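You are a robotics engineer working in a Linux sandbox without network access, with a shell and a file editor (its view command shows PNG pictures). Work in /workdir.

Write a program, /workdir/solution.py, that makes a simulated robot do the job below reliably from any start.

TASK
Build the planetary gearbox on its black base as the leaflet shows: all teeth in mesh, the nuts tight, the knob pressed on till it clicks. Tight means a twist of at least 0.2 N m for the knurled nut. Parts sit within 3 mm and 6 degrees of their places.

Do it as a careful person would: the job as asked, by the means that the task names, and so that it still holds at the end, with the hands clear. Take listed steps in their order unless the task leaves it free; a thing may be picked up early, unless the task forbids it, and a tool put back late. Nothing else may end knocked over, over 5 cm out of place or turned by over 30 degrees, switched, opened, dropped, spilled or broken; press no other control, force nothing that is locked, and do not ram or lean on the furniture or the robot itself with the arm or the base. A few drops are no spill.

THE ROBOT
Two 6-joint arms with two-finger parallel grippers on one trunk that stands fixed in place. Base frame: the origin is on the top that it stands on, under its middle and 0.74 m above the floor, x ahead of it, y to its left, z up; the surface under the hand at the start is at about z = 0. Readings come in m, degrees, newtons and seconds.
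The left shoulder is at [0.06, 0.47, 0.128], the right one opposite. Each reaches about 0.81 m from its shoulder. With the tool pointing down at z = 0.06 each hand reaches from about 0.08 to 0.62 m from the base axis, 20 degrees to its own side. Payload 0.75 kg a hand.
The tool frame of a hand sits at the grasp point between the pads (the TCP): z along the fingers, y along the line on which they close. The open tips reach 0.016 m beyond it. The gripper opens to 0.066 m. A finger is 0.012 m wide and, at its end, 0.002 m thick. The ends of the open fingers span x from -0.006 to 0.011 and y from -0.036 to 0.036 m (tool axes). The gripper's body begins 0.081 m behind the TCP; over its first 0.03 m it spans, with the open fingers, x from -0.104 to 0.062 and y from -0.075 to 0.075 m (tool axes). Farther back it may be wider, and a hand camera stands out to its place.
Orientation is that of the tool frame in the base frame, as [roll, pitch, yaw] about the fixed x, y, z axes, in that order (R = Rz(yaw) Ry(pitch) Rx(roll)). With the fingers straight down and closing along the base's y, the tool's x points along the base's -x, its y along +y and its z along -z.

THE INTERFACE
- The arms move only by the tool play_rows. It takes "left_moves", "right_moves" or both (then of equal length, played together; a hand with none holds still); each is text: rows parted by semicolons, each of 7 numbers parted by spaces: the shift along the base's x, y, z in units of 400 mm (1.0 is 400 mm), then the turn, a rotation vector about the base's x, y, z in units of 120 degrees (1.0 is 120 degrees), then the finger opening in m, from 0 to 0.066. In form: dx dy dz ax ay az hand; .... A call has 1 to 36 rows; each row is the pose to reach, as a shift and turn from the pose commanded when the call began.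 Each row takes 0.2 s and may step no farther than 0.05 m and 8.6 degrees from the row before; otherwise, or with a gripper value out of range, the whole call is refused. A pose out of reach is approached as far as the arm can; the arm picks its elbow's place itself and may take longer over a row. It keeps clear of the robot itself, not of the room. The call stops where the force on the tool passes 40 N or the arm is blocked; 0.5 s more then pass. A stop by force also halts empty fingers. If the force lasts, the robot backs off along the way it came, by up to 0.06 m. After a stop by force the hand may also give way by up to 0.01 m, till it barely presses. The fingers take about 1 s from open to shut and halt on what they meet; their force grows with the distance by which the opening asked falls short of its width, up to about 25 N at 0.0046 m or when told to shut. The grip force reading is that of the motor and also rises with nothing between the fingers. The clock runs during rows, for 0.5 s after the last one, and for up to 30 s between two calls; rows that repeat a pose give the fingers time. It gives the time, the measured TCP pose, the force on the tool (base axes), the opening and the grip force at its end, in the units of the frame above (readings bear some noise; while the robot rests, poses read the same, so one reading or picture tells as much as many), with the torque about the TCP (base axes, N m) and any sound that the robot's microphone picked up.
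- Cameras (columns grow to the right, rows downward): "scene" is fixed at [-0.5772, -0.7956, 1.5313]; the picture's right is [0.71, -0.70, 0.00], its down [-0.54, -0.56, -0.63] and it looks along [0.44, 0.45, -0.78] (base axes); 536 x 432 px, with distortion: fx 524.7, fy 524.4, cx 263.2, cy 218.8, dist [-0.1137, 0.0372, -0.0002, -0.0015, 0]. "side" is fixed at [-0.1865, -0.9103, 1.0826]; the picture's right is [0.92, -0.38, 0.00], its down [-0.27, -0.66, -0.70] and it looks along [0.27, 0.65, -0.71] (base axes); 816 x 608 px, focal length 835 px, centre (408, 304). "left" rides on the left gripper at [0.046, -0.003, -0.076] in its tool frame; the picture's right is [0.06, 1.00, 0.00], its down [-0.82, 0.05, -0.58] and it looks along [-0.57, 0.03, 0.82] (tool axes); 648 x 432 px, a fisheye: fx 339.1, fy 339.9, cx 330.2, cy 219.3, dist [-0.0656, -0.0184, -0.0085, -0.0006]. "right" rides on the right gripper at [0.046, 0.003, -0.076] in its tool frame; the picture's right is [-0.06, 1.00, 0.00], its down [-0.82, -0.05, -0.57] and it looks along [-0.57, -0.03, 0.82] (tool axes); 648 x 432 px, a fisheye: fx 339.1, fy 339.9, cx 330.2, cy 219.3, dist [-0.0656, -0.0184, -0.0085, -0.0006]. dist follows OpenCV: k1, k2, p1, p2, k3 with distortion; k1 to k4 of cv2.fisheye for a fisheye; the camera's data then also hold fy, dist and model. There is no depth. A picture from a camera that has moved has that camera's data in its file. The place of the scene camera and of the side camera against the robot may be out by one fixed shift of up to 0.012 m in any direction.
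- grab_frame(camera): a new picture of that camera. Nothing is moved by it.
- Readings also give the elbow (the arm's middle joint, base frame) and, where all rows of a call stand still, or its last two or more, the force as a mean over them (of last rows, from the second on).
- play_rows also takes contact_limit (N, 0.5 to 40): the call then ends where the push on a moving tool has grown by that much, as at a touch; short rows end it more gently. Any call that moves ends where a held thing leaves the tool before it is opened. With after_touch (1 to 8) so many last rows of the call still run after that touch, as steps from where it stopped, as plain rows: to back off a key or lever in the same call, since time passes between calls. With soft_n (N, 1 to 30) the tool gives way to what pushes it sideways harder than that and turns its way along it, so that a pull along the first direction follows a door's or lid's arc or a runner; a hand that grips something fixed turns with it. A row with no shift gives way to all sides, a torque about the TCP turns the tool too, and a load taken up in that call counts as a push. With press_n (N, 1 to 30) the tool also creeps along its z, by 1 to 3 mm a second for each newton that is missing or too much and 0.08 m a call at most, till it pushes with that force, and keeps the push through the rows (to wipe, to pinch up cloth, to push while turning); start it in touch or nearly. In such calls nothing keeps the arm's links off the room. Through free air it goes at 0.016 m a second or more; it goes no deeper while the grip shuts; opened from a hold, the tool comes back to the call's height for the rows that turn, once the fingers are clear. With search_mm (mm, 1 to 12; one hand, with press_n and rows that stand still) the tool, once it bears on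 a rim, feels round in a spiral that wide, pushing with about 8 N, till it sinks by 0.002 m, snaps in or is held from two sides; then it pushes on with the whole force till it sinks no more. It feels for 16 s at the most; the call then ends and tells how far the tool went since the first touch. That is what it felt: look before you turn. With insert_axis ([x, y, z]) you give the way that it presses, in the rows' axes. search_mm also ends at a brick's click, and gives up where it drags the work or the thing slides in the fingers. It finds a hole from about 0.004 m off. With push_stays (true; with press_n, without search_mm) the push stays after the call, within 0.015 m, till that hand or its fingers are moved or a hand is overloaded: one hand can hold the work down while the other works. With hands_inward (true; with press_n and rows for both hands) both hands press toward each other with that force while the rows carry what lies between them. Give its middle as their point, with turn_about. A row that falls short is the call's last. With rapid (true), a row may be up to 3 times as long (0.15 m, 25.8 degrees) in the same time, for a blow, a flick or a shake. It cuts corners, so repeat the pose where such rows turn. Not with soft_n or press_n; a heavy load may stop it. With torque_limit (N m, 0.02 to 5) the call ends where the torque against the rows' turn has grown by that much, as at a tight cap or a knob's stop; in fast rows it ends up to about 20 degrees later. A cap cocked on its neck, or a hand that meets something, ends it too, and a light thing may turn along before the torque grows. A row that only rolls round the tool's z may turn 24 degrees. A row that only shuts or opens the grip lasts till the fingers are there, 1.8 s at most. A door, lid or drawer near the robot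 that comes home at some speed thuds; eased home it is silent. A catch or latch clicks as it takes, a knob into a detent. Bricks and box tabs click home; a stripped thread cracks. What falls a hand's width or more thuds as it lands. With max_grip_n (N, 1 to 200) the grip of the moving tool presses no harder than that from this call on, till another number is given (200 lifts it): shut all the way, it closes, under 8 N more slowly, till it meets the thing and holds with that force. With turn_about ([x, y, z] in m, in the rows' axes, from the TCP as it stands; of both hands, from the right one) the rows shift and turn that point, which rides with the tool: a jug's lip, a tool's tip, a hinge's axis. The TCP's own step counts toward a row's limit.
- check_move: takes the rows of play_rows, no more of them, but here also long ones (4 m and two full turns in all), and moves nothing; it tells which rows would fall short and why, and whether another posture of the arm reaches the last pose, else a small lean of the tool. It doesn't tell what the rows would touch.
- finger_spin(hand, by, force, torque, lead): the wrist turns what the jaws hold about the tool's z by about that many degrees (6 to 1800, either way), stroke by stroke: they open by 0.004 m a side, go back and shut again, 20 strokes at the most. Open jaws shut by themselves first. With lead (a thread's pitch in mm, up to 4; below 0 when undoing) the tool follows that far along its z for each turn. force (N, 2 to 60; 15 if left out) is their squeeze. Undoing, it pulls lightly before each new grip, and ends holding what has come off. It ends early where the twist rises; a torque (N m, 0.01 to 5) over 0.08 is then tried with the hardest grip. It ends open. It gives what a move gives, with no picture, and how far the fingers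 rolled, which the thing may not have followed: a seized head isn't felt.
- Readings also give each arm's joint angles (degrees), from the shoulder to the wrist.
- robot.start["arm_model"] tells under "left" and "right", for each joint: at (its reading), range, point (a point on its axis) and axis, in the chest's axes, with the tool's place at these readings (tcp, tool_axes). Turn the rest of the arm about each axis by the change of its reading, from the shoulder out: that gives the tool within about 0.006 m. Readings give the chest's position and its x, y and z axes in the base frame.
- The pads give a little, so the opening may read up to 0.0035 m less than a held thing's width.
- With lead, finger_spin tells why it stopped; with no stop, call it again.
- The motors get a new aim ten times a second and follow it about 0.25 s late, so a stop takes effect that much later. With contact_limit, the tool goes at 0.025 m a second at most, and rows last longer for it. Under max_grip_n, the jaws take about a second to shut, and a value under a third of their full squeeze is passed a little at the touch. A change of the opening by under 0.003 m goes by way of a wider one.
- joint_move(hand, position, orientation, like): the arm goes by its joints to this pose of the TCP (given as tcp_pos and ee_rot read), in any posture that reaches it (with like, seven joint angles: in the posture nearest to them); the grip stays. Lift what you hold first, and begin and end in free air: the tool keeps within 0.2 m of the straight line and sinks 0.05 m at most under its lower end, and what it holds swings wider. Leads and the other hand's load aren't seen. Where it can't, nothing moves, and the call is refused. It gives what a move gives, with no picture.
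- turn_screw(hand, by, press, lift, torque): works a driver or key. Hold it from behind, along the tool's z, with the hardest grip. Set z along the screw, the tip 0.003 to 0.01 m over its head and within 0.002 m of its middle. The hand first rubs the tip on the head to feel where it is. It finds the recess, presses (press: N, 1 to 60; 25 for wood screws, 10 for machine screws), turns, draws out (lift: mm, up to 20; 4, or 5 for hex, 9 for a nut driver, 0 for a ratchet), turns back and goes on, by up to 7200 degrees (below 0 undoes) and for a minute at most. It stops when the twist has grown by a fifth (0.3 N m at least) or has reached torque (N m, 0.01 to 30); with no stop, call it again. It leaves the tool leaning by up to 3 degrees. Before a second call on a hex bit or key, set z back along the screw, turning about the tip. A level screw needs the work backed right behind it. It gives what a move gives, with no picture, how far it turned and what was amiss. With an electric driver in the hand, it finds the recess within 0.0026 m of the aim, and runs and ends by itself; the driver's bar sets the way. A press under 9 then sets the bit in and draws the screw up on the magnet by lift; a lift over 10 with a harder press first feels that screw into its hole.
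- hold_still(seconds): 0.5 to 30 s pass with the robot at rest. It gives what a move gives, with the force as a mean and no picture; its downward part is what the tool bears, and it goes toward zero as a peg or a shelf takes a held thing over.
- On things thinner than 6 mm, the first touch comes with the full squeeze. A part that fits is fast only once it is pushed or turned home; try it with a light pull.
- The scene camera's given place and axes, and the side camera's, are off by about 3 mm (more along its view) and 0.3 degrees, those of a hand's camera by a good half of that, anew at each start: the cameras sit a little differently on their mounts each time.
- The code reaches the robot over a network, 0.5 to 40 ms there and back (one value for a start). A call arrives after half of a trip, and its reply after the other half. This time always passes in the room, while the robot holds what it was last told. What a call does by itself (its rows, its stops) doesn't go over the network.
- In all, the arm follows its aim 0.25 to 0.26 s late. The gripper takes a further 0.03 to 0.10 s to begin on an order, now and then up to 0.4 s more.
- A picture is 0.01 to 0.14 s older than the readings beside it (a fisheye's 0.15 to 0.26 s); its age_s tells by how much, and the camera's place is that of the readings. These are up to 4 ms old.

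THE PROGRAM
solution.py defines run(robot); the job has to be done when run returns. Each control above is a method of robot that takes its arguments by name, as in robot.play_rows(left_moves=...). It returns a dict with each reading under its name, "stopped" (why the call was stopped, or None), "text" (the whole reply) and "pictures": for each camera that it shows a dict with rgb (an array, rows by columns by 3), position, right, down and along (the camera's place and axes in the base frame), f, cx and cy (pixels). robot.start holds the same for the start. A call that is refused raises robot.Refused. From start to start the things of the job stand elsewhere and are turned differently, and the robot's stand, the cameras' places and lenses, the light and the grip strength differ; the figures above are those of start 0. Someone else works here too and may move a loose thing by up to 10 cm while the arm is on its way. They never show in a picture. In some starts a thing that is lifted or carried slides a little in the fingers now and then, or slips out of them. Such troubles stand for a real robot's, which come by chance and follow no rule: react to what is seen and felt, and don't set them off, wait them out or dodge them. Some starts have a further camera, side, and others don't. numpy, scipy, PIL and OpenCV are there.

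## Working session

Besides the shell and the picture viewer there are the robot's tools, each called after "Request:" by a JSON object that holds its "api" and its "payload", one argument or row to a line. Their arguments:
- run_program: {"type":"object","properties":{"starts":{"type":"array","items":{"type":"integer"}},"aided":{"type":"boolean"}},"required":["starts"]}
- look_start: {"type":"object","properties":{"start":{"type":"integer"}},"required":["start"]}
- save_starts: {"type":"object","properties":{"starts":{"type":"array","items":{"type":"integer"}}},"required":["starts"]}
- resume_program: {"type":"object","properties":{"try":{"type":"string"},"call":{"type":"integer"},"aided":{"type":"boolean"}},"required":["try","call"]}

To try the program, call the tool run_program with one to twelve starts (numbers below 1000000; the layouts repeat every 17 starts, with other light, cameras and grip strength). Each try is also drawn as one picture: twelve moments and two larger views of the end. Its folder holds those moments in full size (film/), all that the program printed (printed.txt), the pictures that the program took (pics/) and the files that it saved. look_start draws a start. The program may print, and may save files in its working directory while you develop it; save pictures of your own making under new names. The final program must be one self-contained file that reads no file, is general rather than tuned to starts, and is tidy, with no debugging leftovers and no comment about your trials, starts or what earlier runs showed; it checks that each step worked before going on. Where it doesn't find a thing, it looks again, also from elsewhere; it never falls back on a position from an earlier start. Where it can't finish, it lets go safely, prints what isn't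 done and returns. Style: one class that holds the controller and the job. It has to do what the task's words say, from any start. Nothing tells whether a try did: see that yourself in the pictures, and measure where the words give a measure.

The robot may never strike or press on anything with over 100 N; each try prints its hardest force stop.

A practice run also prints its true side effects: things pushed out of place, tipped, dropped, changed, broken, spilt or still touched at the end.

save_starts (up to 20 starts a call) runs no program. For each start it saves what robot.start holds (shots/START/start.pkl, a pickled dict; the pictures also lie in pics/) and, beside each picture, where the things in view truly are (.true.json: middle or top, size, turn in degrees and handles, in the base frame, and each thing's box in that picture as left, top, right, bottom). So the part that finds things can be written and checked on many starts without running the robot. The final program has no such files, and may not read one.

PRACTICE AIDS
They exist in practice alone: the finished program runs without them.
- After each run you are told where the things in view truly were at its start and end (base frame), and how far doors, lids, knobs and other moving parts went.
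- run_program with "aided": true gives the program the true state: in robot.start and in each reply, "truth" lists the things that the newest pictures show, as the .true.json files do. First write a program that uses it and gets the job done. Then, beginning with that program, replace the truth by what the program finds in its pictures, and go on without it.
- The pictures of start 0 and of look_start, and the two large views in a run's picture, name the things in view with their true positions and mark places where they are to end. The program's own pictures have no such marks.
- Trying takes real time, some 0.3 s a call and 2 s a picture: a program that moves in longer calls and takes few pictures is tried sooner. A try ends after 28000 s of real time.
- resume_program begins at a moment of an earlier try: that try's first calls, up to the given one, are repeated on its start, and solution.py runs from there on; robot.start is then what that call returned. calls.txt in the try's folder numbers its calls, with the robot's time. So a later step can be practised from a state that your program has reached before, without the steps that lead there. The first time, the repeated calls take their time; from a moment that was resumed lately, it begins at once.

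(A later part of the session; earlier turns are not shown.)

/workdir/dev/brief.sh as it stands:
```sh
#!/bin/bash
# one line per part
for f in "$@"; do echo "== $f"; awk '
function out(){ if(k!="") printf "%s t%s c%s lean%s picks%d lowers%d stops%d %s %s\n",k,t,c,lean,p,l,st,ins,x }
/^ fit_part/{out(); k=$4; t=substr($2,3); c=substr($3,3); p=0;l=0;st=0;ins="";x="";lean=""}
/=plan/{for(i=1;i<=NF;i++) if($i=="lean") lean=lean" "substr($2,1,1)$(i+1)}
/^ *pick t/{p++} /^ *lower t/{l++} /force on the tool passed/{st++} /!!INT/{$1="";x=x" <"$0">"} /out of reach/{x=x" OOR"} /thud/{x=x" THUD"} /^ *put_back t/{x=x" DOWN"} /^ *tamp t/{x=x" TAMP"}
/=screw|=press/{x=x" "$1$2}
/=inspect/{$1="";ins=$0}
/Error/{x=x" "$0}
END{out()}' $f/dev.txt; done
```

Request:
{"api": "run_program", "payload": {
  "starts": [3,5,8,9,11,12,13,14,15,16,18,23]
}}

```text
start 3: the program ran to its end; ended at 1425 s after 1030 calls; force stops 0; side effects: none; picture: runs/019_start3/film.png
truly, at the start (base frame, m): bronze bush middle [0.128, 0.3, 0.008], turned 14.0 degrees; output carrier middle [0.483, -0.023, 0.017], turned 127.0 degrees; middle carrier middle [0.091, -0.314, 0.019], turned -2.0 degrees; planet gear middle [0.494, 0.069, 0.008], turned -49.0 degrees; planet gear middle [0.2, 0.109, 0.008], turned 68.0 degrees; planet gear middle [0.292, 0.071, 0.008], turned -95.0 degrees; planet gear middle [0.394, -0.185, 0.008], turned -159.0 degrees; planet gear middle [0.241, -0.405, 0.008], turned -68.0 degrees; planet gear middle [0.235, -0.125, 0.008], turned 177.0 degrees; ring gear middle [0.337, 0.19, 0.012], turned -68.0 degrees; ring gear middle [0.425, -0.434, 0.012], turned -6.0 degrees; sun gear middle [0.155, -0.119, 0.026], turned -147.0 degrees; gearbox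 cover middle [0.467, 0.209, 0.009], turned 1.0 degrees; knurled nut middle [0.311, -0.197, 0.008], turned 50.0 degrees; knurled nut middle [0.368, -0.257, 0.008], turned -35.0 degrees; knurled nut middle [0.49, -0.115, 0.008], turned 113.0 degrees
truly, at the end (base frame, m): bronze bush middle [0.348, -0.05, 0.024], turned -119.0 degrees; output carrier middle [0.352, -0.043, 0.035], turned 58.0 degrees; middle carrier middle [0.351, -0.056, 0.055], turned -66.0 degrees; planet gear middle [0.36, -0.077, 0.067], turned -63.0 degrees; planet gear middle [0.366, -0.025, 0.067], turned 26.0 degrees; planet gear middle [0.318, -0.047, 0.067], turned 57.0 degrees; planet gear middle [0.363, -0.024, 0.045], turned -134.0 degrees; planet gear middle [0.318, -0.049, 0.045], turned -70.0 degrees; planet gear middle [0.362, -0.077, 0.045], turned -161.0 degrees; ring gear middle [0.343, -0.058, 0.066], turned 150.0 degrees; ring gear middle [0.343, -0.042, 0.042], turned 30.0 degrees; sun gear middle [0.348, -0.05, 0.084], turned -145.0 degrees; gearbox cover middle [0.34, -0.064, 0.087], turned 150.0 degrees; knurled nut middle [0.316, -0.106, 0.092], turned 29.0 degrees; knurled nut middle [0.315, 0.006, 0.092], turned -47.0 degrees; knurled nut middle [0.413, -0.05, 0.092], turned 88.0 degrees
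The gearbox is built.
built 17 real 1691 cpu 71

start 5: the program ran to its end; ended at 1582 s after 1156 calls; force stops 0; side effects: none; picture: runs/019_start5/film.png
truly, at the start (base frame, m): bronze bush middle [0.269, 0.159, 0.008], turned -174.0 degrees; output carrier middle [0.179, -0.131, 0.017], turned 25.0 degrees; middle carrier middle [0.432, -0.182, 0.019], turned 72.0 degrees; planet gear middle [0.238, 0.007, 0.008], turned 140.0 degrees; planet gear middle [0.465, -0.011, 0.008], turned 76.0 degrees; planet gear middle [0.185, 0.37, 0.008], turned 137.0 degrees; planet gear middle [0.099, -0.313, 0.008], turned 124.0 degrees; planet gear middle [0.094, -0.223, 0.008], turned 70.0 degrees; planet gear middle [0.323, -0.178, 0.008], turned 126.0 degrees; ring gear middle [0.47, 0.302, 0.012], turned -106.0 degrees; ring gear middle [0.407, -0.33, 0.012], turned -167.0 degrees; sun gear middle [0.263, -0.271, 0.026], turned -110.0 degrees; gearbox cover middle [0.433, 0.195, 0.009], turned 28.0 degrees; knurled nut middle [0.434, 0.075, 0.008], turned 93.0 degrees; knurled nut middle [0.528, -0.34, 0.008], turned 146.0 degrees; knurled nut middle [0.186, -0.208, 0.008], turned -5.0 degrees
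truly, at the end (base frame, m): bronze bush middle [0.348, -0.05, 0.024], turned 123.0 degrees; output carrier middle [0.352, -0.043, 0.035], turned 59.0 degrees; middle carrier middle [0.352, -0.043, 0.055], turned 56.0 degrees; planet gear middle [0.318, -0.048, 0.067], turned 144.0 degrees; planet gear middle [0.365, -0.025, 0.067], turned 51.0 degrees; planet gear middle [0.361, -0.077, 0.067], turned -96.0 degrees; planet gear middle [0.318, -0.049, 0.045], turned 48.0 degrees; planet gear middle [0.363, -0.024, 0.045], turned 46.0 degrees; planet gear middle [0.362, -0.076, 0.045], turned 17.0 degrees; ring gear middle [0.358, -0.05, 0.066], turned -90.0 degrees; ring gear middle [0.358, -0.05, 0.042], turned -90.0 degrees; sun gear middle [0.348, -0.05, 0.084], turned -106.0 degrees; gearbox cover middle [0.34, -0.036, 0.087], turned 30.0 degrees; knurled nut middle [0.315, 0.006, 0.092], turned -25.0 degrees; knurled nut middle [0.413, -0.05, 0.092], turned 150.0 degrees; knurled nut middle [0.316, -0.106, 0.092], turned -62.0 degrees
Trying again: the bush does not go in.
Trying again: the middle carrier is not where it was.
Trying again: the nut does not go in.
The gearbox is built.
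built 17 real 1795 cpu 77

start 8: the program ran to its end; ended at 1425 s after 1052 calls; force stops 1, the hardest at 40 N; side effects: none; picture: runs/019_start8/film.png
truly, at the start (base frame, m): bronze bush middle [0.176, -0.014, 0.008], turned -45.0 degrees; output carrier middle [0.068, 0.156, 0.017], turned -41.0 degrees; middle carrier middle [0.357, -0.188, 0.019], turned -97.0 degrees; planet gear middle [0.209, 0.182, 0.008], turned -155.0 degrees; planet gear middle [0.287, 0.1, 0.008], turned 116.0 degrees; planet gear middle [0.189, 0.281, 0.008], turned 176.0 degrees; planet gear middle [0.203, -0.413, 0.008], turned -101.0 degrees; planet gear middle [0.076, -0.32, 0.008], turned 70.0 degrees; planet gear middle [0.191, -0.207, 0.008], turned -171.0 degrees; ring gear middle [0.392, 0.366, 0.012], turned -62.0 degrees; ring gear middle [0.377, -0.341, 0.012], turned -61.0 degrees; sun gear middle [0.273, -0.158, 0.026], turned -11.0 degrees; gearbox cover middle [0.462, 0.177, 0.009], turned 6.0 degrees; knurled nut middle [0.484, -0.043, 0.008], turned 131.0 degrees; knurled nut middle [0.484, 0.055, 0.008], turned 14.0 degrees; knurled nut middle [0.514, -0.305, 0.008], turned -31.0 degrees
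truly, at the end (base frame, m): bronze bush middle [0.348, -0.05, 0.024], turned -73.0 degrees; output carrier middle [0.351, -0.056, 0.035], turned -62.0 degrees; middle carrier middle [0.35, -0.056, 0.055], turned -68.0 degrees; planet gear middle [0.366, -0.026, 0.067], turned -179.0 degrees; planet gear middle [0.364, -0.024, 0.045], turned 107.0 degrees; planet gear middle [0.359, -0.077, 0.067], turned -32.0 degrees; planet gear middle [0.362, -0.076, 0.045], turned -11.0 degrees; planet gear middle [0.318, -0.046, 0.067], turned 0.0 degrees; planet gear middle [0.318, -0.049, 0.045], turned 140.0 degrees; ring gear middle [0.357, -0.05, 0.066], turned -90.0 degrees; ring gear middle [0.343, -0.041, 0.042], turned 30.0 degrees; sun gear middle [0.348, -0.05, 0.084], turned 0.0 degrees; gearbox cover middle [0.34, -0.036, 0.087], turned 30.0 degrees; knurled nut middle [0.413, -0.05, 0.092], turned 32.0 degrees; knurled nut middle [0.315, 0.006, 0.092], turned -5.0 degrees; knurled nut middle [0.316, -0.106, 0.092], turned -34.0 degrees
Trying again: the output carrier is not between the fingers.
Trying again: the knob is not where it was.
The gearbox is built.
built 17 real 1745 cpu 76

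start 9: the program ran to its end; ended at 842 s after 654 calls; force stops 6, the hardest at 56 N; side effects: pg nut1 is still touched; picture: runs/019_start9/film.png
truly, at the start (base frame, m): bronze bush middle [0.168, -0.053, 0.008], turned 133.0 degrees; output carrier middle [0.327, 0.078, 0.017], turned -111.0 degrees; middle carrier middle [0.397, -0.438, 0.019], turned 6.0 degrees; planet gear middle [0.45, 0.062, 0.008], turned 45.0 degrees; planet gear middle [0.274, 0.263, 0.008], turned -141.0 degrees; planet gear middle [0.223, 0.198, 0.008], turned -153.0 degrees; planet gear middle [0.349, -0.222, 0.008], turned -166.0 degrees; planet gear middle [0.302, -0.381, 0.008], turned 122.0 degrees; planet gear middle [0.407, -0.252, 0.008], turned 161.0 degrees; ring gear middle [0.415, 0.244, 0.012], turned -81.0 degrees; ring gear middle [0.556, -0.386, 0.012], turned -170.0 degrees; sun gear middle [0.094, -0.16, 0.026], turned -36.0 degrees; gearbox cover middle [0.47, 0.181, 0.009], turned 0.0 degrees; knurled nut middle [0.484, -0.054, 0.008], turned 106.0 degrees; knurled nut middle [0.225, -0.13, 0.008], turned 57.0 degrees; knurled nut middle [0.177, -0.213, 0.008], turned 173.0 degrees
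truly, at the end (base frame, m): bronze bush middle [0.348, -0.05, 0.024], turned 135.0 degrees; output carrier middle [0.351, -0.043, 0.035], turned 61.0 degrees; middle carrier middle [0.351, -0.043, 0.055], turned 64.0 degrees; planet gear middle [0.318, -0.051, 0.067], turned 159.0 degrees; planet gear middle [0.365, -0.074, 0.067], turned 37.0 degrees; planet gear middle [0.362, -0.022, 0.067], turned -23.0 degrees; planet gear middle [0.362, -0.023, 0.045], turned -138.0 degrees; planet gear middle [0.318, -0.05, 0.045], turned 103.0 degrees; planet gear middle [0.364, -0.076, 0.045], turned -77.0 degrees; ring gear middle [0.358, -0.05, 0.066], turned -90.0 degrees; ring gear middle [0.343, -0.058, 0.042], turned 150.0 degrees; sun gear middle [0.348, -0.049, 0.084], turned -75.0 degrees; gearbox cover middle [0.34, -0.035, 0.087], turned 30.0 degrees; knurled nut middle [0.484, -0.054, 0.008], turned 106.0 degrees; knurled nut middle [0.217, -0.141, 0.096], turned 60.0 degrees; knurled nut middle [0.177, -0.213, 0.008], turned 173.0 degrees
Trying again: the output carrier is not where it was.
Trying again: the ring is not where it was.
Trying again: the nut does not go in.
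Stopped: the way of the right hand is barred.
Stopped: the way of the right hand is barred.
Not fitted: nut, nut, nut, knob.
built 13 real 1146 cpu 69

start 11: the program ran to its end; ended at 1501 s after 1126 calls; force stops 0; side effects: none; picture: runs/019_start11/film.png
truly, at the start (base frame, m): bronze bush middle [0.339, 0.077, 0.008], turned -90.0 degrees; output carrier middle [0.16, 0.118, 0.017], turned 115.0 degrees; middle carrier middle [0.259, -0.265, 0.019], turned 84.0 degrees; planet gear middle [0.119, -0.102, 0.008], turned -38.0 degrees; planet gear middle [0.216, 0.202, 0.008], turned 150.0 degrees; planet gear middle [0.046, 0.227, 0.008], turned -108.0 degrees; planet gear middle [0.123, -0.31, 0.008], turned -70.0 degrees; planet gear middle [0.016, -0.329, 0.008], turned -18.0 degrees; planet gear middle [0.146, -0.19, 0.008], turned -6.0 degrees; ring gear middle [0.339, 0.366, 0.012], turned -23.0 degrees; ring gear middle [0.245, -0.464, 0.012], turned 39.0 degrees; sun gear middle [0.38, -0.016, 0.026], turned 107.0 degrees; gearbox cover middle [0.37, 0.181, 0.009], turned 0.0 degrees; knurled nut middle [0.348, -0.184, 0.008], turned -122.0 degrees; knurled nut middle [0.371, -0.292, 0.008], turned 111.0 degrees; knurled nut middle [0.445, -0.312, 0.008], turned 155.0 degrees
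truly, at the end (base frame, m): bronze bush middle [0.248, -0.05, 0.024], turned 117.0 degrees; output carrier middle [0.241, -0.049, 0.035], turned 174.0 degrees; middle carrier middle [0.251, -0.043, 0.055], turned 67.0 degrees; planet gear middle [0.219, -0.053, 0.067], turned 1.0 degrees; planet gear middle [0.26, -0.022, 0.067], turned 151.0 degrees; planet gear middle [0.218, -0.047, 0.045], turned -3.0 degrees; planet gear middle [0.266, -0.026, 0.045], turned -64.0 degrees; planet gear middle [0.266, -0.074, 0.067], turned -28.0 degrees; planet gear middle [0.261, -0.078, 0.045], turned 27.0 degrees; ring gear middle [0.258, -0.05, 0.042], turned -90.0 degrees; ring gear middle [0.244, -0.058, 0.066], turned 150.0 degrees; sun gear middle [0.248, -0.05, 0.084], turned 58.0 degrees; gearbox cover middle [0.24, -0.035, 0.087], turned 30.0 degrees; knurled nut middle [0.367, -0.137, 0.008], turned -54.0 degrees; knurled nut middle [0.313, -0.05, 0.092], turned 63.0 degrees; knurled nut middle [0.216, 0.006, 0.092], turned -69.0 degrees
Trying again: the nut is not in its seat.
Trying again: the nut is not where it was.
Trying again: the nut is not where it was.
Trying again: the nut is not where it was.
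Trying again: the nut is not where it was.
Trying again: the nut is not where it was.
Trying again: the nut is not where it was.
Trying again: the nut is not where it was.
Trying again: the nut is not between the fingers.
Stopped: the nut could not be put in.
Not fitted: nut, knob.
built 15 real 1867 cpu 84

start 12: the program ran to its end; ended at 1531 s after 1103 calls; force stops 0; side effects: none; picture: runs/019_start12/film.png
truly, at the start (base frame, m): bronze bush middle [0.282, 0.074, 0.008], turned 171.0 degrees; output carrier middle [0.123, 0.158, 0.017], turned -76.0 degrees; middle carrier middle [0.458, -0.144, 0.019], turned -52.0 degrees; planet gear middle [0.177, 0.324, 0.008], turned -89.0 degrees; planet gear middle [0.187, 0.011, 0.008], turned 154.0 degrees; planet gear middle [0.497, -0.016, 0.008], turned 178.0 degrees; planet gear middle [0.145, -0.343, 0.008], turned 178.0 degrees; planet gear middle [0.125, -0.075, 0.008], turned -15.0 degrees; planet gear middle [0.21, -0.414, 0.008], turned -36.0 degrees; ring gear middle [0.375, 0.39, 0.012], turned -141.0 degrees; ring gear middle [0.399, -0.324, 0.012], turned -152.0 degrees; sun gear middle [0.069, -0.186, 0.026], turned 21.0 degrees; gearbox cover middle [0.436, 0.169, 0.009], turned -16.0 degrees; knurled nut middle [0.37, 0.045, 0.008], turned -94.0 degrees; knurled nut middle [0.267, -0.185, 0.008], turned -87.0 degrees; knurled nut middle [0.655, -0.289, 0.008], turned 126.0 degrees
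truly, at the end (base frame, m): bronze bush middle [0.348, -0.05, 0.024], turned 125.0 degrees; output carrier middle [0.34, -0.05, 0.035], turned 178.0 degrees; middle carrier middle [0.353, -0.044, 0.055], turned 49.0 degrees; planet gear middle [0.319, -0.044, 0.067], turned 128.0 degrees; planet gear middle [0.318, -0.049, 0.045], turned 80.0 degrees; planet gear middle [0.368, -0.027, 0.067], turned -173.0 degrees; planet gear middle [0.358, -0.078, 0.067], turned -144.0 degrees; planet gear middle [0.362, -0.077, 0.045], turned 19.0 degrees; planet gear middle [0.364, -0.025, 0.045], turned 21.0 degrees; ring gear middle [0.343, -0.058, 0.066], turned 150.0 degrees; ring gear middle [0.357, -0.05, 0.042], turned -90.0 degrees; sun gear middle [0.348, -0.05, 0.084], turned -15.0 degrees; gearbox cover middle [0.34, -0.064, 0.087], turned 150.0 degrees; knurled nut middle [0.315, 0.006, 0.092], turned -54.0 degrees; knurled nut middle [0.315, -0.106, 0.092], turned -116.0 degrees; knurled nut middle [0.413, -0.05, 0.092], turned 175.0 degrees
Trying again: the planet is not between the fingers.
The gearbox is built.
built 17 real 1754 cpu 74

start 13: the program ran to its end; ended at 1425 s after 1048 calls; force stops 1, the hardest at 40 N; side effects: none; picture: runs/019_start13/film.png
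truly, at the start (base frame, m): bronze bush middle [0.286, 0.16, 0.008], turned 126.0 degrees; output carrier middle [0.404, 0.093, 0.017], turned -158.0 degrees; middle carrier middle [0.391, -0.199, 0.019], turned 99.0 degrees; planet gear middle [0.208, -0.003, 0.008], turned -15.0 degrees; planet gear middle [0.322, 0.055, 0.008], turned -9.0 degrees; planet gear middle [0.502, 0.119, 0.008], turned 8.0 degrees; planet gear middle [0.312, -0.27, 0.008], turned 172.0 degrees; planet gear middle [0.075, -0.23, 0.008], turned 0.0 degrees; planet gear middle [0.2, -0.357, 0.008], turned 27.0 degrees; ring gear middle [0.227, 0.382, 0.012], turned -143.0 degrees; ring gear middle [0.403, -0.451, 0.012], turned 130.0 degrees; sun gear middle [0.185, -0.454, 0.026], turned -42.0 degrees; gearbox cover middle [0.448, 0.23, 0.009], turned 6.0 degrees; knurled nut middle [0.461, -0.171, 0.008], turned 72.0 degrees; knurled nut middle [0.234, -0.243, 0.008], turned -80.0 degrees; knurled nut middle [0.263, -0.357, 0.008], turned -78.0 degrees
truly, at the end (base frame, m): bronze bush middle [0.348, -0.05, 0.024], turned 82.0 degrees; output carrier middle [0.352, -0.056, 0.035], turned -59.0 degrees; middle carrier middle [0.352, -0.043, 0.055], turned 64.0 degrees; planet gear middle [0.362, -0.023, 0.067], turned -22.0 degrees; planet gear middle [0.318, -0.052, 0.067], turned 68.0 degrees; planet gear middle [0.365, -0.075, 0.067], turned -22.0 degrees; planet gear middle [0.363, -0.024, 0.045], turned -168.0 degrees; planet gear middle [0.364, -0.076, 0.045], turned -47.0 degrees; planet gear middle [0.318, -0.05, 0.045], turned -16.0 degrees; ring gear middle [0.343, -0.058, 0.066], turned 150.0 degrees; ring gear middle [0.343, -0.059, 0.042], turned 150.0 degrees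; sun gear middle [0.348, -0.05, 0.084], turned 75.0 degrees; gearbox cover middle [0.34, -0.064, 0.087], turned 150.0 degrees; knurled nut middle [0.413, -0.05, 0.092], turned 64.0 degrees; knurled nut middle [0.315, 0.006, 0.092], turned -112.0 degrees; knurled nut middle [0.316, -0.106, 0.092], turned -115.0 degrees
The gearbox is built.
built 17 real 1718 cpu 78

start 14: the program ran to its end; ended at 1536 s after 1143 calls; force stops 0; side effects: none; picture: runs/019_start14/film.png
truly, at the start (base frame, m): bronze bush middle [0.002, 0.116, 0.008], turned -14.0 degrees; output carrier middle [0.434, -0.044, 0.017], turned 175.0 degrees; middle carrier middle [0.143, -0.25, 0.019], turned -7.0 degrees; planet gear middle [0.416, 0.099, 0.008], turned -20.0 degrees; planet gear middle [0.3, 0.417, 0.008], turned 4.0 degrees; planet gear middle [0.162, 0.37, 0.008], turned 177.0 degrees; planet gear middle [-0.006, -0.257, 0.008], turned -127.0 degrees; planet gear middle [0.25, 0.152, 0.008], turned -160.0 degrees; planet gear middle [0.284, -0.177, 0.008], turned -143.0 degrees; ring gear middle [0.324, 0.292, 0.012], turned -117.0 degrees; ring gear middle [0.322, -0.314, 0.012], turned 172.0 degrees; sun gear middle [0.204, -0.332, 0.026], turned 93.0 degrees; gearbox cover middle [0.437, 0.243, 0.009], turned 6.0 degrees; knurled nut middle [0.113, -0.098, 0.008], turned -28.0 degrees; knurled nut middle [0.44, -0.212, 0.008], turned 178.0 degrees; knurled nut middle [0.443, -0.287, 0.008], turned 18.0 degrees
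truly, at the end (base frame, m): bronze bush middle [0.298, 0.0, 0.024], turned -21.0 degrees; output carrier middle [0.302, -0.007, 0.035], turned -61.0 degrees; middle carrier middle [0.301, -0.006, 0.055], turned -64.0 degrees; planet gear middle [0.312, -0.026, 0.067], turned -39.0 degrees; planet gear middle [0.268, 0.001, 0.045], turned 19.0 degrees; planet gear middle [0.315, 0.025, 0.067], turned 111.0 degrees; planet gear middle [0.268, 0.002, 0.067], turned 142.0 degrees; planet gear middle [0.313, 0.026, 0.045], turned -105.0 degrees; planet gear middle [0.313, -0.027, 0.045], turned -163.0 degrees; ring gear middle [0.308, 0.0, 0.042], turned -90.0 degrees; ring gear middle [0.293, -0.008, 0.066], turned 150.0 degrees; sun gear middle [0.298, 0.0, 0.084], turned 137.0 degrees; gearbox cover middle [0.314, 0.0, 0.087], turned -90.0 degrees; knurled nut middle [0.265, -0.056, 0.092], turned -93.0 degrees; knurled nut middle [0.265, 0.056, 0.092], turned -149.0 degrees; knurled nut middle [0.363, 0.0, 0.092], turned 35.0 degrees
Trying again: the cover is not where it was.
Trying again: the nut is not where it was.
The gearbox is built.
built 17 real 1819 cpu 79

start 15: the program ran to its end; ended at 1843 s after 1246 calls; force stops 9, the hardest at 64 N; side effects: none; picture: runs/019_start15/film.png
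truly, at the start (base frame, m): bronze bush middle [0.489, -0.08, 0.008], turned 115.0 degrees; output carrier middle [0.233, 0.184, 0.017], turned 100.0 degrees; middle carrier middle [0.352, -0.174, 0.019], turned 92.0 degrees; planet gear middle [0.123, 0.326, 0.008], turned -91.0 degrees; planet gear middle [0.331, 0.3, 0.008], turned 155.0 degrees; planet gear middle [0.271, 0.283, 0.008], turned 98.0 degrees; planet gear middle [0.171, -0.136, 0.008], turned 175.0 degrees; planet gear middle [0.177, -0.37, 0.008], turned 9.0 degrees; planet gear middle [0.248, -0.147, 0.008], turned 119.0 degrees; ring gear middle [0.438, 0.387, 0.012], turned -86.0 degrees; ring gear middle [0.348, -0.313, 0.012], turned -57.0 degrees; sun gear middle [0.296, -0.074, 0.026], turned -51.0 degrees; gearbox cover middle [0.464, 0.238, 0.009], turned -6.0 degrees; knurled nut middle [0.228, 0.111, 0.008], turned 129.0 degrees; knurled nut middle [0.495, -0.023, 0.008], turned -7.0 degrees; knurled nut middle [0.496, 0.045, 0.008], turned 42.0 degrees
truly, at the end (base frame, m): bronze bush middle [0.348, 0.05, 0.024], turned 87.0 degrees; output carrier middle [0.351, 0.057, 0.035], turned 66.0 degrees; middle carrier middle [0.34, 0.051, 0.055], turned 171.0 degrees; planet gear middle [0.36, 0.078, 0.045], turned -116.0 degrees; planet gear middle [0.317, 0.047, 0.045], turned 94.0 degrees; planet gear middle [0.365, 0.026, 0.045], turned 64.0 degrees; planet gear middle [0.358, 0.022, 0.067], turned -176.0 degrees; planet gear middle [0.366, 0.074, 0.067], turned -178.0 degrees; planet gear middle [0.318, 0.055, 0.067], turned 4.0 degrees; ring gear middle [0.357, 0.05, 0.042], turned -90.0 degrees; ring gear middle [0.358, 0.05, 0.066], turned -90.0 degrees; sun gear middle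 [0.347, 0.05, 0.084], turned -67.0 degrees; gearbox cover middle [0.364, 0.05, 0.087], turned -90.0 degrees; knurled nut middle [0.315, 0.106, 0.092], turned 47.0 degrees; knurled nut middle [0.413, 0.05, 0.093], turned -136.0 degrees; knurled nut middle [0.315, -0.006, 0.092], turned 46.0 degrees
Stopped: the nut does not come home.
Not fitted: nut, knob.
built 15 real 2316 cpu 76

start 16: the program ran to its end; ended at 977 s after 782 calls; force stops 0; side effects: none; picture: runs/019_start16/film.png
truly, at the start (base frame, m): bronze bush middle [0.242, 0.088, 0.008], turned -66.0 degrees; output carrier middle [0.232, -0.116, 0.017], turned -70.0 degrees; middle carrier middle [0.485, -0.031, 0.019], turned 151.0 degrees; planet gear middle [0.29, 0.235, 0.008], turned -5.0 degrees; planet gear middle [0.177, 0.17, 0.008], turned -98.0 degrees; planet gear middle [0.167, 0.039, 0.008], turned 10.0 degrees; planet gear middle [0.248, -0.217, 0.008], turned -17.0 degrees; planet gear middle [0.464, -0.213, 0.008], turned -24.0 degrees; planet gear middle [0.347, -0.238, 0.008], turned 106.0 degrees; ring gear middle [0.364, 0.393, 0.012], turned -46.0 degrees; ring gear middle [0.277, -0.369, 0.012], turned -166.0 degrees; sun gear middle [0.097, -0.101, 0.026], turned 46.0 degrees; gearbox cover middle [0.413, 0.175, 0.009], turned 2.0 degrees; knurled nut middle [0.299, 0.035, 0.008], turned -177.0 degrees; knurled nut middle [0.456, 0.068, 0.008], turned -68.0 degrees; knurled nut middle [0.455, -0.128, 0.008], turned 10.0 degrees
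truly, at the end (base frame, m): bronze bush middle [0.348, -0.05, 0.024], turned -88.0 degrees; output carrier middle [0.352, -0.056, 0.035], turned -57.0 degrees; middle carrier middle [0.34, -0.051, 0.055], turned -168.0 degrees; planet gear middle [0.368, -0.072, 0.067], turned -159.0 degrees; planet gear middle [0.357, -0.021, 0.067], turned 51.0 degrees; planet gear middle [0.334, -0.075, 0.056], turned -28.0 degrees; planet gear middle [0.362, -0.023, 0.045], turned -81.0 degrees; planet gear middle [0.365, -0.075, 0.045], turned 9.0 degrees; planet gear middle [0.318, -0.051, 0.045], turned 69.0 degrees; ring gear middle [0.343, -0.058, 0.066], turned 150.0 degrees; ring gear middle [0.358, -0.05, 0.042], turned -90.0 degrees; sun gear middle [0.097, -0.101, 0.026], turned 46.0 degrees; gearbox cover middle [0.413, 0.175, 0.009], turned 2.0 degrees; knurled nut middle [0.299, 0.035, 0.008], turned -177.0 degrees; knurled nut middle [0.456, 0.068, 0.008], turned -68.0 degrees; knurled nut middle [0.455, -0.128, 0.008], turned 10.0 degrees
Trying again: the output carrier is not where it was.
Trying again: the planet is not between the fingers.
Stopped: no planet is to be found.
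Not fitted: planet, sun, cover, nut, nut, nut, knob.
built 10 real 1435 cpu 88

start 18: the program ran to its end; ended at 1886 s after 1314 calls; force stops 16, the hardest at 51 N; side effects: none; picture: runs/019_start18/film.png
truly, at the start (base frame, m): bronze bush middle [0.063, 0.25, 0.008], turned -175.0 degrees; output carrier middle [0.223, 0.077, 0.017], turned 79.0 degrees; middle carrier middle [0.387, -0.137, 0.019], turned -120.0 degrees; planet gear middle [0.478, 0.076, 0.008], turned -81.0 degrees; planet gear middle [0.136, 0.323, 0.008], turned 116.0 degrees; planet gear middle [0.209, 0.291, 0.008], turned -11.0 degrees; planet gear middle [0.512, -0.204, 0.008], turned -83.0 degrees; planet gear middle [0.172, -0.206, 0.008], turned 178.0 degrees; planet gear middle [0.17, -0.104, 0.008], turned 179.0 degrees; ring gear middle [0.488, 0.477, 0.012], turned 72.0 degrees; ring gear middle [0.326, -0.321, 0.012], turned 42.0 degrees; sun gear middle [0.177, -0.313, 0.026], turned -80.0 degrees; gearbox cover middle [0.332, 0.263, 0.009], turned -118.0 degrees; knurled nut middle [0.488, -0.075, 0.008], turned 30.0 degrees; knurled nut middle [0.493, -0.018, 0.008], turned 133.0 degrees; knurled nut middle [0.396, -0.062, 0.008], turned -169.0 degrees
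truly, at the end (base frame, m): bronze bush middle [0.348, 0.05, 0.024], turned -124.0 degrees; output carrier middle [0.352, 0.056, 0.035], turned 57.0 degrees; middle carrier middle [0.351, 0.043, 0.055], turned -70.0 degrees; planet gear middle [0.364, 0.075, 0.045], turned 171.0 degrees; planet gear middle [0.318, 0.051, 0.045], turned 169.0 degrees; planet gear middle [0.319, 0.055, 0.067], turned 5.0 degrees; planet gear middle [0.367, 0.073, 0.067], turned -56.0 degrees; planet gear middle [0.358, 0.022, 0.067], turned 36.0 degrees; planet gear middle [0.362, 0.023, 0.045], turned -160.0 degrees; ring gear middle [0.343, 0.058, 0.042], turned 30.0 degrees; ring gear middle [0.343, 0.058, 0.066], turned 30.0 degrees; sun gear middle [0.348, 0.05, 0.084], turned -69.0 degrees; gearbox cover middle [0.364, 0.05, 0.088], turned -90.0 degrees; knurled nut middle [0.315, -0.006, 0.092], turned 1.0 degrees; knurled nut middle [0.413, 0.05, 0.093], turned 39.0 degrees; knurled nut middle [0.359, -0.084, 0.012], turned 154.0 degrees
Trying again: the planet is not where it was.
Trying again: the nut is not in its seat.
Stopped: the nut does not come home.
Not fitted: nut, nut, knob.
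built 14 real 2315 cpu 84

start 23: the program ran to its end; ended at 1518 s after 1136 calls; force stops 3, the hardest at 42 N; side effects: none; picture: runs/019_start23/film.png
truly, at the start (base frame, m): bronze bush middle [0.43, 0.095, 0.008], turned 105.0 degrees; output carrier middle [0.159, 0.192, 0.017], turned -34.0 degrees; middle carrier middle [0.352, -0.132, 0.019], turned 87.0 degrees; planet gear middle [0.221, 0.047, 0.008], turned -110.0 degrees; planet gear middle [0.245, 0.112, 0.008], turned 27.0 degrees; planet gear middle [0.158, 0.363, 0.008], turned 17.0 degrees; planet gear middle [0.117, -0.184, 0.008], turned 54.0 degrees; planet gear middle [0.113, -0.1, 0.008], turned 168.0 degrees; planet gear middle [0.067, -0.298, 0.008], turned -29.0 degrees; ring gear middle [0.366, 0.455, 0.012], turned -50.0 degrees; ring gear middle [0.342, -0.287, 0.012], turned -82.0 degrees; sun gear middle [0.513, 0.015, 0.026], turned -11.0 degrees; gearbox cover middle [0.461, 0.234, 0.009], turned -9.0 degrees; knurled nut middle [0.204, -0.066, 0.008], turned 22.0 degrees; knurled nut middle [0.467, -0.049, 0.008], turned -88.0 degrees; knurled nut middle [0.501, -0.196, 0.008], turned 164.0 degrees
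truly, at the end (base frame, m): output carrier middle [0.352, -0.007, 0.035], turned -58.0 degrees; middle carrier middle [0.353, -0.006, 0.055], turned -52.0 degrees; planet gear middle [0.367, -0.024, 0.067], turned 61.0 degrees; planet gear middle [0.359, 0.028, 0.067], turned -1.0 degrees; planet gear middle [0.362, 0.026, 0.045], turned -50.0 degrees; planet gear middle [0.318, -0.001, 0.045], turned -20.0 degrees; planet gear middle [0.318, -0.004, 0.067], turned 88.0 degrees; planet gear middle [0.364, -0.026, 0.045], turned -49.0 degrees; ring gear middle [0.358, 0.0, 0.066], turned -90.0 degrees; ring gear middle [0.358, 0.0, 0.042], turned -90.0 degrees; sun gear middle [0.348, 0.0, 0.084], turned 2.0 degrees; gearbox cover middle [0.365, 0.0, 0.087], turned -90.0 degrees; knurled nut middle [0.316, -0.056, 0.092], turned -62.0 degrees; knurled nut middle [0.315, 0.056, 0.092], turned -94.0 degrees; knurled nut middle [0.408, 0.001, 0.102], turned -122.0 degrees; drive knob middle [0.331, 0.167, 0.015], turned 32.0 degrees
Trying again: the nut is not in its seat.
Stopped: no nut is to be found.
Not fitted: nut, knob.
built 15 real 1865 cpu 77
```

```bash
cd /workdir; dev/brief.sh runs/019_* | awk '/^==/ || /</ || /DOWN|THUD|OOR/ || !/picks1 lowers1 stops0/' | cut -c1-260 | sed 's/\]r\[[^]]*\]/]/'
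```

```text
== runs/019_start11
nut t676 c531 lean r0 r0 picks2 lowers2 stops0  #114 q0.50/184 [-0.3 -0.1 -1.6]  < inspect 731.2 the nut is not in its seat> =screw[111]True
nut t1185 c882 lean r0 r0 r0 r0 r0 r0 r0 r-16 picks8 lowers0 stops0   < pick 1193.8 the nut is not where it was> < pick 1216.1 the nut is not where it was> < pick 1239.4 the nut is not where it was> < pick 1330.5 the nut is not where it was> < pick 1349.9 the 
== runs/019_start12
planet t546 c429 lean l-24 r24 picks2 lowers1 stops0  #78 q0.66/464 [0.3 -0.6 1.0]  < pick 575.9 the planet is not between the fingers>
== runs/019_start13
nut t1126 c839 lean r8 picks1 lowers1 stops1  #141 q0.52/190 [-0.2 0.2 -0.0]  =screw[139]True
== runs/019_start14
bush t64 c54 lean l0 picks1 lowers2 stops0  #10 q0.74/331 [0.0 -0.2 0.9] 
cover t671 c536 lean l0 l0 picks2 lowers1 stops0  #114 q0.45/726 [0.3 -0.0 1.2]  < pick 682.6 the cover is not where it was>
nut t796 c639 lean r0 r0 picks2 lowers1 stops0  #134 q0.50/181 [-0.4 0.1 -0.9]  < pick 811.0 the nut is not where it was> =screw[104]True
== runs/019_start15
nut t1113 c825 lean r24 picks1 lowers1 stops9  #149 q0.55/204 [0.1 0.5 0.6]  OOR OOR OOR OOR OOR OOR OOR OOR OOR OOR OOR OOR OOR =screw[375]False < fit_part 1838.0 the nut does not come home>
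== runs/019_start16
output t125 c92 lean r0 r0 picks2 lowers1 stops0  #36 q0.66/469 [-0.1 0.0 1.6]  < pick 130.0 the output carrier is not where it was>
planet t510 c406 lean r0 l-24 picks2 lowers3 stops0  #95 q0.45/262 [0.4 0.3 2.0] 
planet t681 c537 lean l-16 picks1 lowers2 stops0  #104 q0.64/378 [-0.2 0.1 1.3] 
planet t754 c596 lean picks0 lowers0 stops0   < hunt 970.5 no planet is to be found>
== runs/019_start18
bush t64 c54 lean l0 picks1 lowers2 stops0  #10 q0.84/373 [-0.1 0.1 -0.1] 
planet t280 c227 lean l0 l8 picks2 lowers1 stops0  #39 q0.72/405 [-0.2 -0.4 2.3]  < pick 286.3 the planet is not where it was>
planet t467 c378 lean r-16 picks1 lowers2 stops0  #68 q0.70/445 [-0.3 0.7 1.4] 
nut t785 c641 lean r0 r8 picks2 lowers2 stops0  #143 q0.49/186 [-0.3 0.2 -0.5]  THUD < inspect 871.4 the nut is not in its seat> =screw[105]True
nut t1086 c859 lean r24 picks1 lowers1 stops16  #172 q0.43/168 [-0.1 0.2 0.4]  OOR OOR OOR OOR OOR OOR OOR OOR OOR OOR OOR OOR OOR OOR OOR OOR OOR OOR OOR OOR OOR OOR =screw[410]False < fit_part 1878.2 the nut does not come home>
== runs/019_start23
nut t886 c669 lean r16 picks1 lowers1 stops3  #125 q0.48/178 [-0.2 -0.0 -1.0]  =screw[173]True
nut t1228 c888 lean r16 picks1 lowers1 stops0  #132 q0.39/166 [-0.4 -0.8 6.0]  < inspect 1295.7 the nut is not in its seat> OOR < hunt 1514.8 no nut is to be found>
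== runs/019_start3
== runs/019_start5
bush t64 c54 lean l16 l16 picks2 lowers2 stops0  #16 q0.76/364 [0.1 0.1 -0.4]  < insert 132.8 the bush does not go in> DOWN
middle t398 c317 lean r0 r0 picks2 lowers1 stops0  #59 q0.56/495 [-0.0 0.2 -0.2]  < pick 405.1 the middle carrier is not where it was>
nut t976 c746 lean l0 l0 picks2 lowers1 stops0  #139 q0.50/181 [-0.0 -0.2 -0.3]  < insert 1000.5 the nut does not go in> DOWN =screw[141]True
== runs/019_start8
output t117 c92 lean l-16 l16 picks2 lowers1 stops0  #17 q0.58/463 [0.0 -0.2 1.6]  < pick 135.8 the output carrier is not between the fingers>
nut t1081 c805 lean r16 picks1 lowers2 stops1  #143 q0.49/180 [-0.3 0.1 0.4]  =screw[123]True
knob t1348 c989 lean r0 r0 picks2 lowers1 stops0  #154 q0.48/190 [-0.0 -0.1 0.5]  < pick 1359.8 the knob is not where it was> =press[2]True
== runs/019_start9
output t118 c91 lean l16 l-16 picks2 lowers1 stops0  #36 q0.66/460 [0.1 0.1 0.8]  < pick 132.4 the output carrier is not where it was>
ring t256 c204 lean r0 r0 picks2 lowers1 stops0  #44 q0.62/1022 [0.2 -0.0 0.5]  < pick 271.5 the ring is not where it was>
nut t776 c621 lean r0 picks1 lowers0 stops6   < insert 805.4 the nut does not go in> DOWN < put_back 823.6 the way of the right hand is barred> DOWN < put_back 842.4 the way of the right hand is barred>
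```

```bash
cd /workdir && for s in 11 18 23; do echo == $s; grep -B32 -m1 "not in its seat" runs/019_start$s/dev.txt | grep -v sight_stack.*r.*\]$ | cut -c1-150; done
```

```text
== 11
  =inspect[2] #88 q0.51/777 [-0.2 -0.0 0.3]r[0.5 0.7 0.1]
 fit_part t=676 c=531 nut
  =plan right cost 0 from [341.7 -181.0] lean 0 q [ 45  20 104   0  55   0]
  pick t=676 c=531 right nut
   =sight_loose #89 q0.54/215 [0.9 -0.8 0.2]r[-0.0 0.0 -1.7] z0.2
   =sight_loose #90 q0.46/235 [0.0 -0.1 0.3]r[0.0 0.0 -1.4] z0.5
   =settle[4] [-0.5 -0.0 -0.2]r[-0.1 0.2 0.2]
   =fingers[1] 16.0 -> 23.2 31.7N
   =sight_held #91 q0.49/181 [-3.3 -0.1 4.2]r[-0.3 0.3 0.1] gap 23.2
  =carry_over[1] [59 27 65  0 87 -1]
  insert t=702 c=549 right nut
   =sight_held #92 q0.49/175 [-0.1 -0.0 0.1]r[-0.1 0.0 0.2] gap 23.2
   =sight_stack #92 q0.52/1253 [1.4 -0.8 0.2]r[-0.3 -0.9 -0.0] part [64.3 -0.0 124.2] tilt 1.6
   =sight_held #93 q0.48/173 [-0.0 0.0 0.0]r[-0.1 -0.1 0.0] gap 23.2
   =sight_stack #93 q0.52/1239 [-0.4 -0.3 0.3]r[-0.1 -0.0 -0.0] part [65.3 0.1 109.5] tilt 0.5
   lower t=707 c=555 right
    . [0.0 -0.7 19.2] p [-0.1 -0.1 -0.4] F [-2.4 -4.0 -0.3]
    . [-0.2 -0.1 17.9] p [-0.7 0.6 -1.7] F [-1.5 -4.8 1.4]
    . [-1.0 0.8 13.6] p [1.1 -0.6 -0.0] F [0.3 -1.0 3.2]
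    . [-1.0 1.0 11.2] p [2.0 -1.7 -2.1] F [1.0 4.1 4.6]
    . [-0.8 0.2 8.6] p [2.7 -2.0 -1.7] F [4.5 10.7 2.8]
    . [-0.8 0.1 8.6] p [0.0 0.0 0.0] F [2.6 5.3 -1.1]
   =sight_held #94 q0.45/164 [0.0 0.0 -0.0]r[-0.1 -0.1 -0.0] gap 23.2
   =sight_stack #94 q0.50/1145 [0.2 0.4 -0.2]r[0.2 0.1 -0.1] part [63.9 0.1 93.1] tilt 0.2
  =insert[14] True
  screw t=715 c=563 right nut
   =roll[2] -149 True [303.1 -48.3 138.4] ax[0.3 -1.3] q5 -149.5 gap 39.9 T[-0.06, -0.03, 0.0] F[0.0, 0.8, 0.2] []
   inspect t=723 c=569 right nut
    !!INT inspect 731.2 the nut is not in its seat
== 18
    . [-0.2 0.0 16.2] p [-0.3 -0.5 -2.0] F [10.0 18.5 3.1]
    . [1.0 -1.9 10.8] p [0.1 -0.0 -0.0] F [8.0 16.9 3.3]
    . [1.4 -1.8 10.9] p [-1.0 0.5 -3.5] F [0.9 1.7 4.1]
    . [1.4 -1.8 10.9] p [-1.7 1.5 -5.4] F [-2.4 -3.0 3.0]
    . [1.4 -1.7 10.9] p [-2.3 2.4 -7.4] F [-8.9 -16.7 -2.2]
    . [1.7 -1.0 10.9] p [-2.8 3.4 -9.0] F [-5.4 -11.0 1.7]
    . [2.0 0.4 11.0] p [-4.0 3.8 -9.1] F [-8.1 -16.6 0.0]
    . [-0.4 2.1 10.8] p [-5.0 2.6 -0.1] F [6.7 10.9 2.6]
    . [-0.7 1.6 10.8] p [-4.6 1.9 -2.5] F [1.0 -3.7 2.0]
    . [-1.1 1.3 10.8] p [-2.5 0.9 -4.1] F [-0.2 -2.3 3.2]
    . [-1.1 1.2 10.8] p [-0.3 0.1 -6.1] F [2.8 5.8 9.1]
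    . [-1.0 1.2 10.8] p [0.2 -0.5 -8.0] F [-0.8 2.1 5.9]
    . [-0.3 0.2 11.0] p [1.0 -0.6 -8.5] F [-6.0 -7.0 1.7]
    . [0.9 -0.4 10.9] p [-0.3 1.2 -8.4] F [-9.2 -15.7 -1.6]
    . [1.4 -0.3 10.9] p [-2.1 1.1 -0.1] F [10.2 16.5 3.6]
    . [1.2 -0.4 10.9] p [-1.9 1.1 -2.0] F [0.5 -2.5 0.3]
    . [0.1 0.1 10.8] p [-0.4 0.4 -3.8] F [0.2 2.0 2.9]
    . [-0.7 -1.2 11.0] p [0.2 1.7 -5.8] F [-8.5 -16.1 -4.3]
    . [-0.3 -0.5 10.8] p [-0.6 0.3 -10.0] F [-4.5 -8.0 3.5]
    . [0.8 -0.3 10.8] p [0.9 0.0 -10.0] F [-4.4 -6.4 5.4]
    . [1.2 0.1 10.8] p [-2.3 1.2 0.0] F [9.4 17.3 7.6]
    . [1.4 0.1 10.8] p [-0.2 -0.2 -0.0] F [6.5 10.4 2.4]
   =sight_held #122 q0.35/136 [0.2 0.0 -0.2]r[0.1 0.1 -0.5] gap 23.0
   =sight_stack #122 q0.59/1555 [0.0 0.1 0.1]r[-0.0 -0.1 -0.1] part [-31.0 -56.6 95.0] tilt 0.3
  =insert[36] True
  screw t=855 c=698 right nut
   !! play_rows 856.6 heard: thud
   =roll[2] -151 True [317.0 -4.3 145.0] ax[1.0 2.3] q5 -149.2 gap 40.1 T[-0.16, 0.07, 0.01] F[10.1, 15.9, 3.7] []
   inspect t=864 c=704 right nut
    !!INT inspect 871.4 the nut is not in its seat
== 23
 fit_part t=1228 c=888 nut
  =plan right cost 37 from [494.3 -199.9] lean 16 q [31 29 89  0 44  2]
  pick t=1228 c=888 right nut
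   =sight_loose #126 q0.60/217 [0.4 2.5 0.2]r[-0.0 0.0 2.9] z0.2
   =sight_loose #127 q0.58/260 [0.1 0.4 0.6]r[0.0 0.0 -0.6] z0.8
   =settle[3] [0.4 0.7 0.6]r[-0.1 -0.1 -0.3]
   =fingers[1] 16.0 -> 24.8 26.0N
   =sight_held #128 q0.47/161 [1.4 -0.0 -0.1]r[0.0 0.7 -0.6] gap 24.8
  =carry_over[1] [53 38 48 -2 76 10]
  insert t=1247 c=903 right nut
   =sight_held #129 q0.49/165 [-0.2 0.0 0.3]r[-0.0 0.0 0.4] gap 24.8
   =sight_stack #129 q0.60/776 [-0.7 0.0 0.1]r[-0.0 0.3 0.0] part [66.8 0.6 127.6] tilt 0.7
   =sight_held #130 q0.44/147 [-0.1 0.0 0.3]r[-0.0 0.1 0.4] gap 24.8
   =sight_stack #130 q0.60/940 [0.3 0.7 -0.7]r[0.3 -0.2 0.0] part [64.1 1.4 111.6] tilt 0.4
   lower t=1252 c=909 right
    . [0.0 -0.8 13.9] p [-0.1 -0.1 4.7] F [6.3 9.2 -2.5]
    . [-0.3 0.0 8.8] p [0.0 -0.5 4.8] F [13.2 17.9 1.5]
    . [-0.3 0.2 7.5] p [-0.2 -0.3 1.2] F [4.4 6.2 -2.2]
   =sight_held #131 q0.48/165 [-0.1 -0.0 0.2]r[0.0 0.2 -0.9] gap 24.8
   =sight_stack #131 q0.62/1071 [0.1 -0.3 0.3]r[-0.2 0.1 0.1] part [64.7 -0.2 91.8] tilt 0.2
  =insert[11] True
  screw t=1257 c=914 right nut
   =roll[2] -159 True [406.1 -4.7 139.2] ax[8.9 9.8] q5 -150.4 gap 39.9 T[0.26, -0.06, -0.02] F[-11.8, -16.0, -5.2] []
   inspect t=1268 c=922 right nut
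   =inspect[2] #132 q0.39/166 [-0.4 -0.8 6.0]r[2.1 -1.0 -0.0]
   =roll[2] 300 True [401.5 -4.9 117.1] ax[7.8 7.6] q5 150.7 gap 23.3 T[0.11, -0.17, 0.0] F[-12.2, -16.5, -4.4] []
   =roll[2] -301 True [406.6 -1.5 155.5] ax[7.2 9.7] q5 -149.8 gap 40.5 T[-0.19, 0.11, 0.03] F[-3.9, -6.0, -0.4] []
   inspect t=1288 c=934 right nut
    !!INT inspect 1295.7 the nut is not in its seat
```

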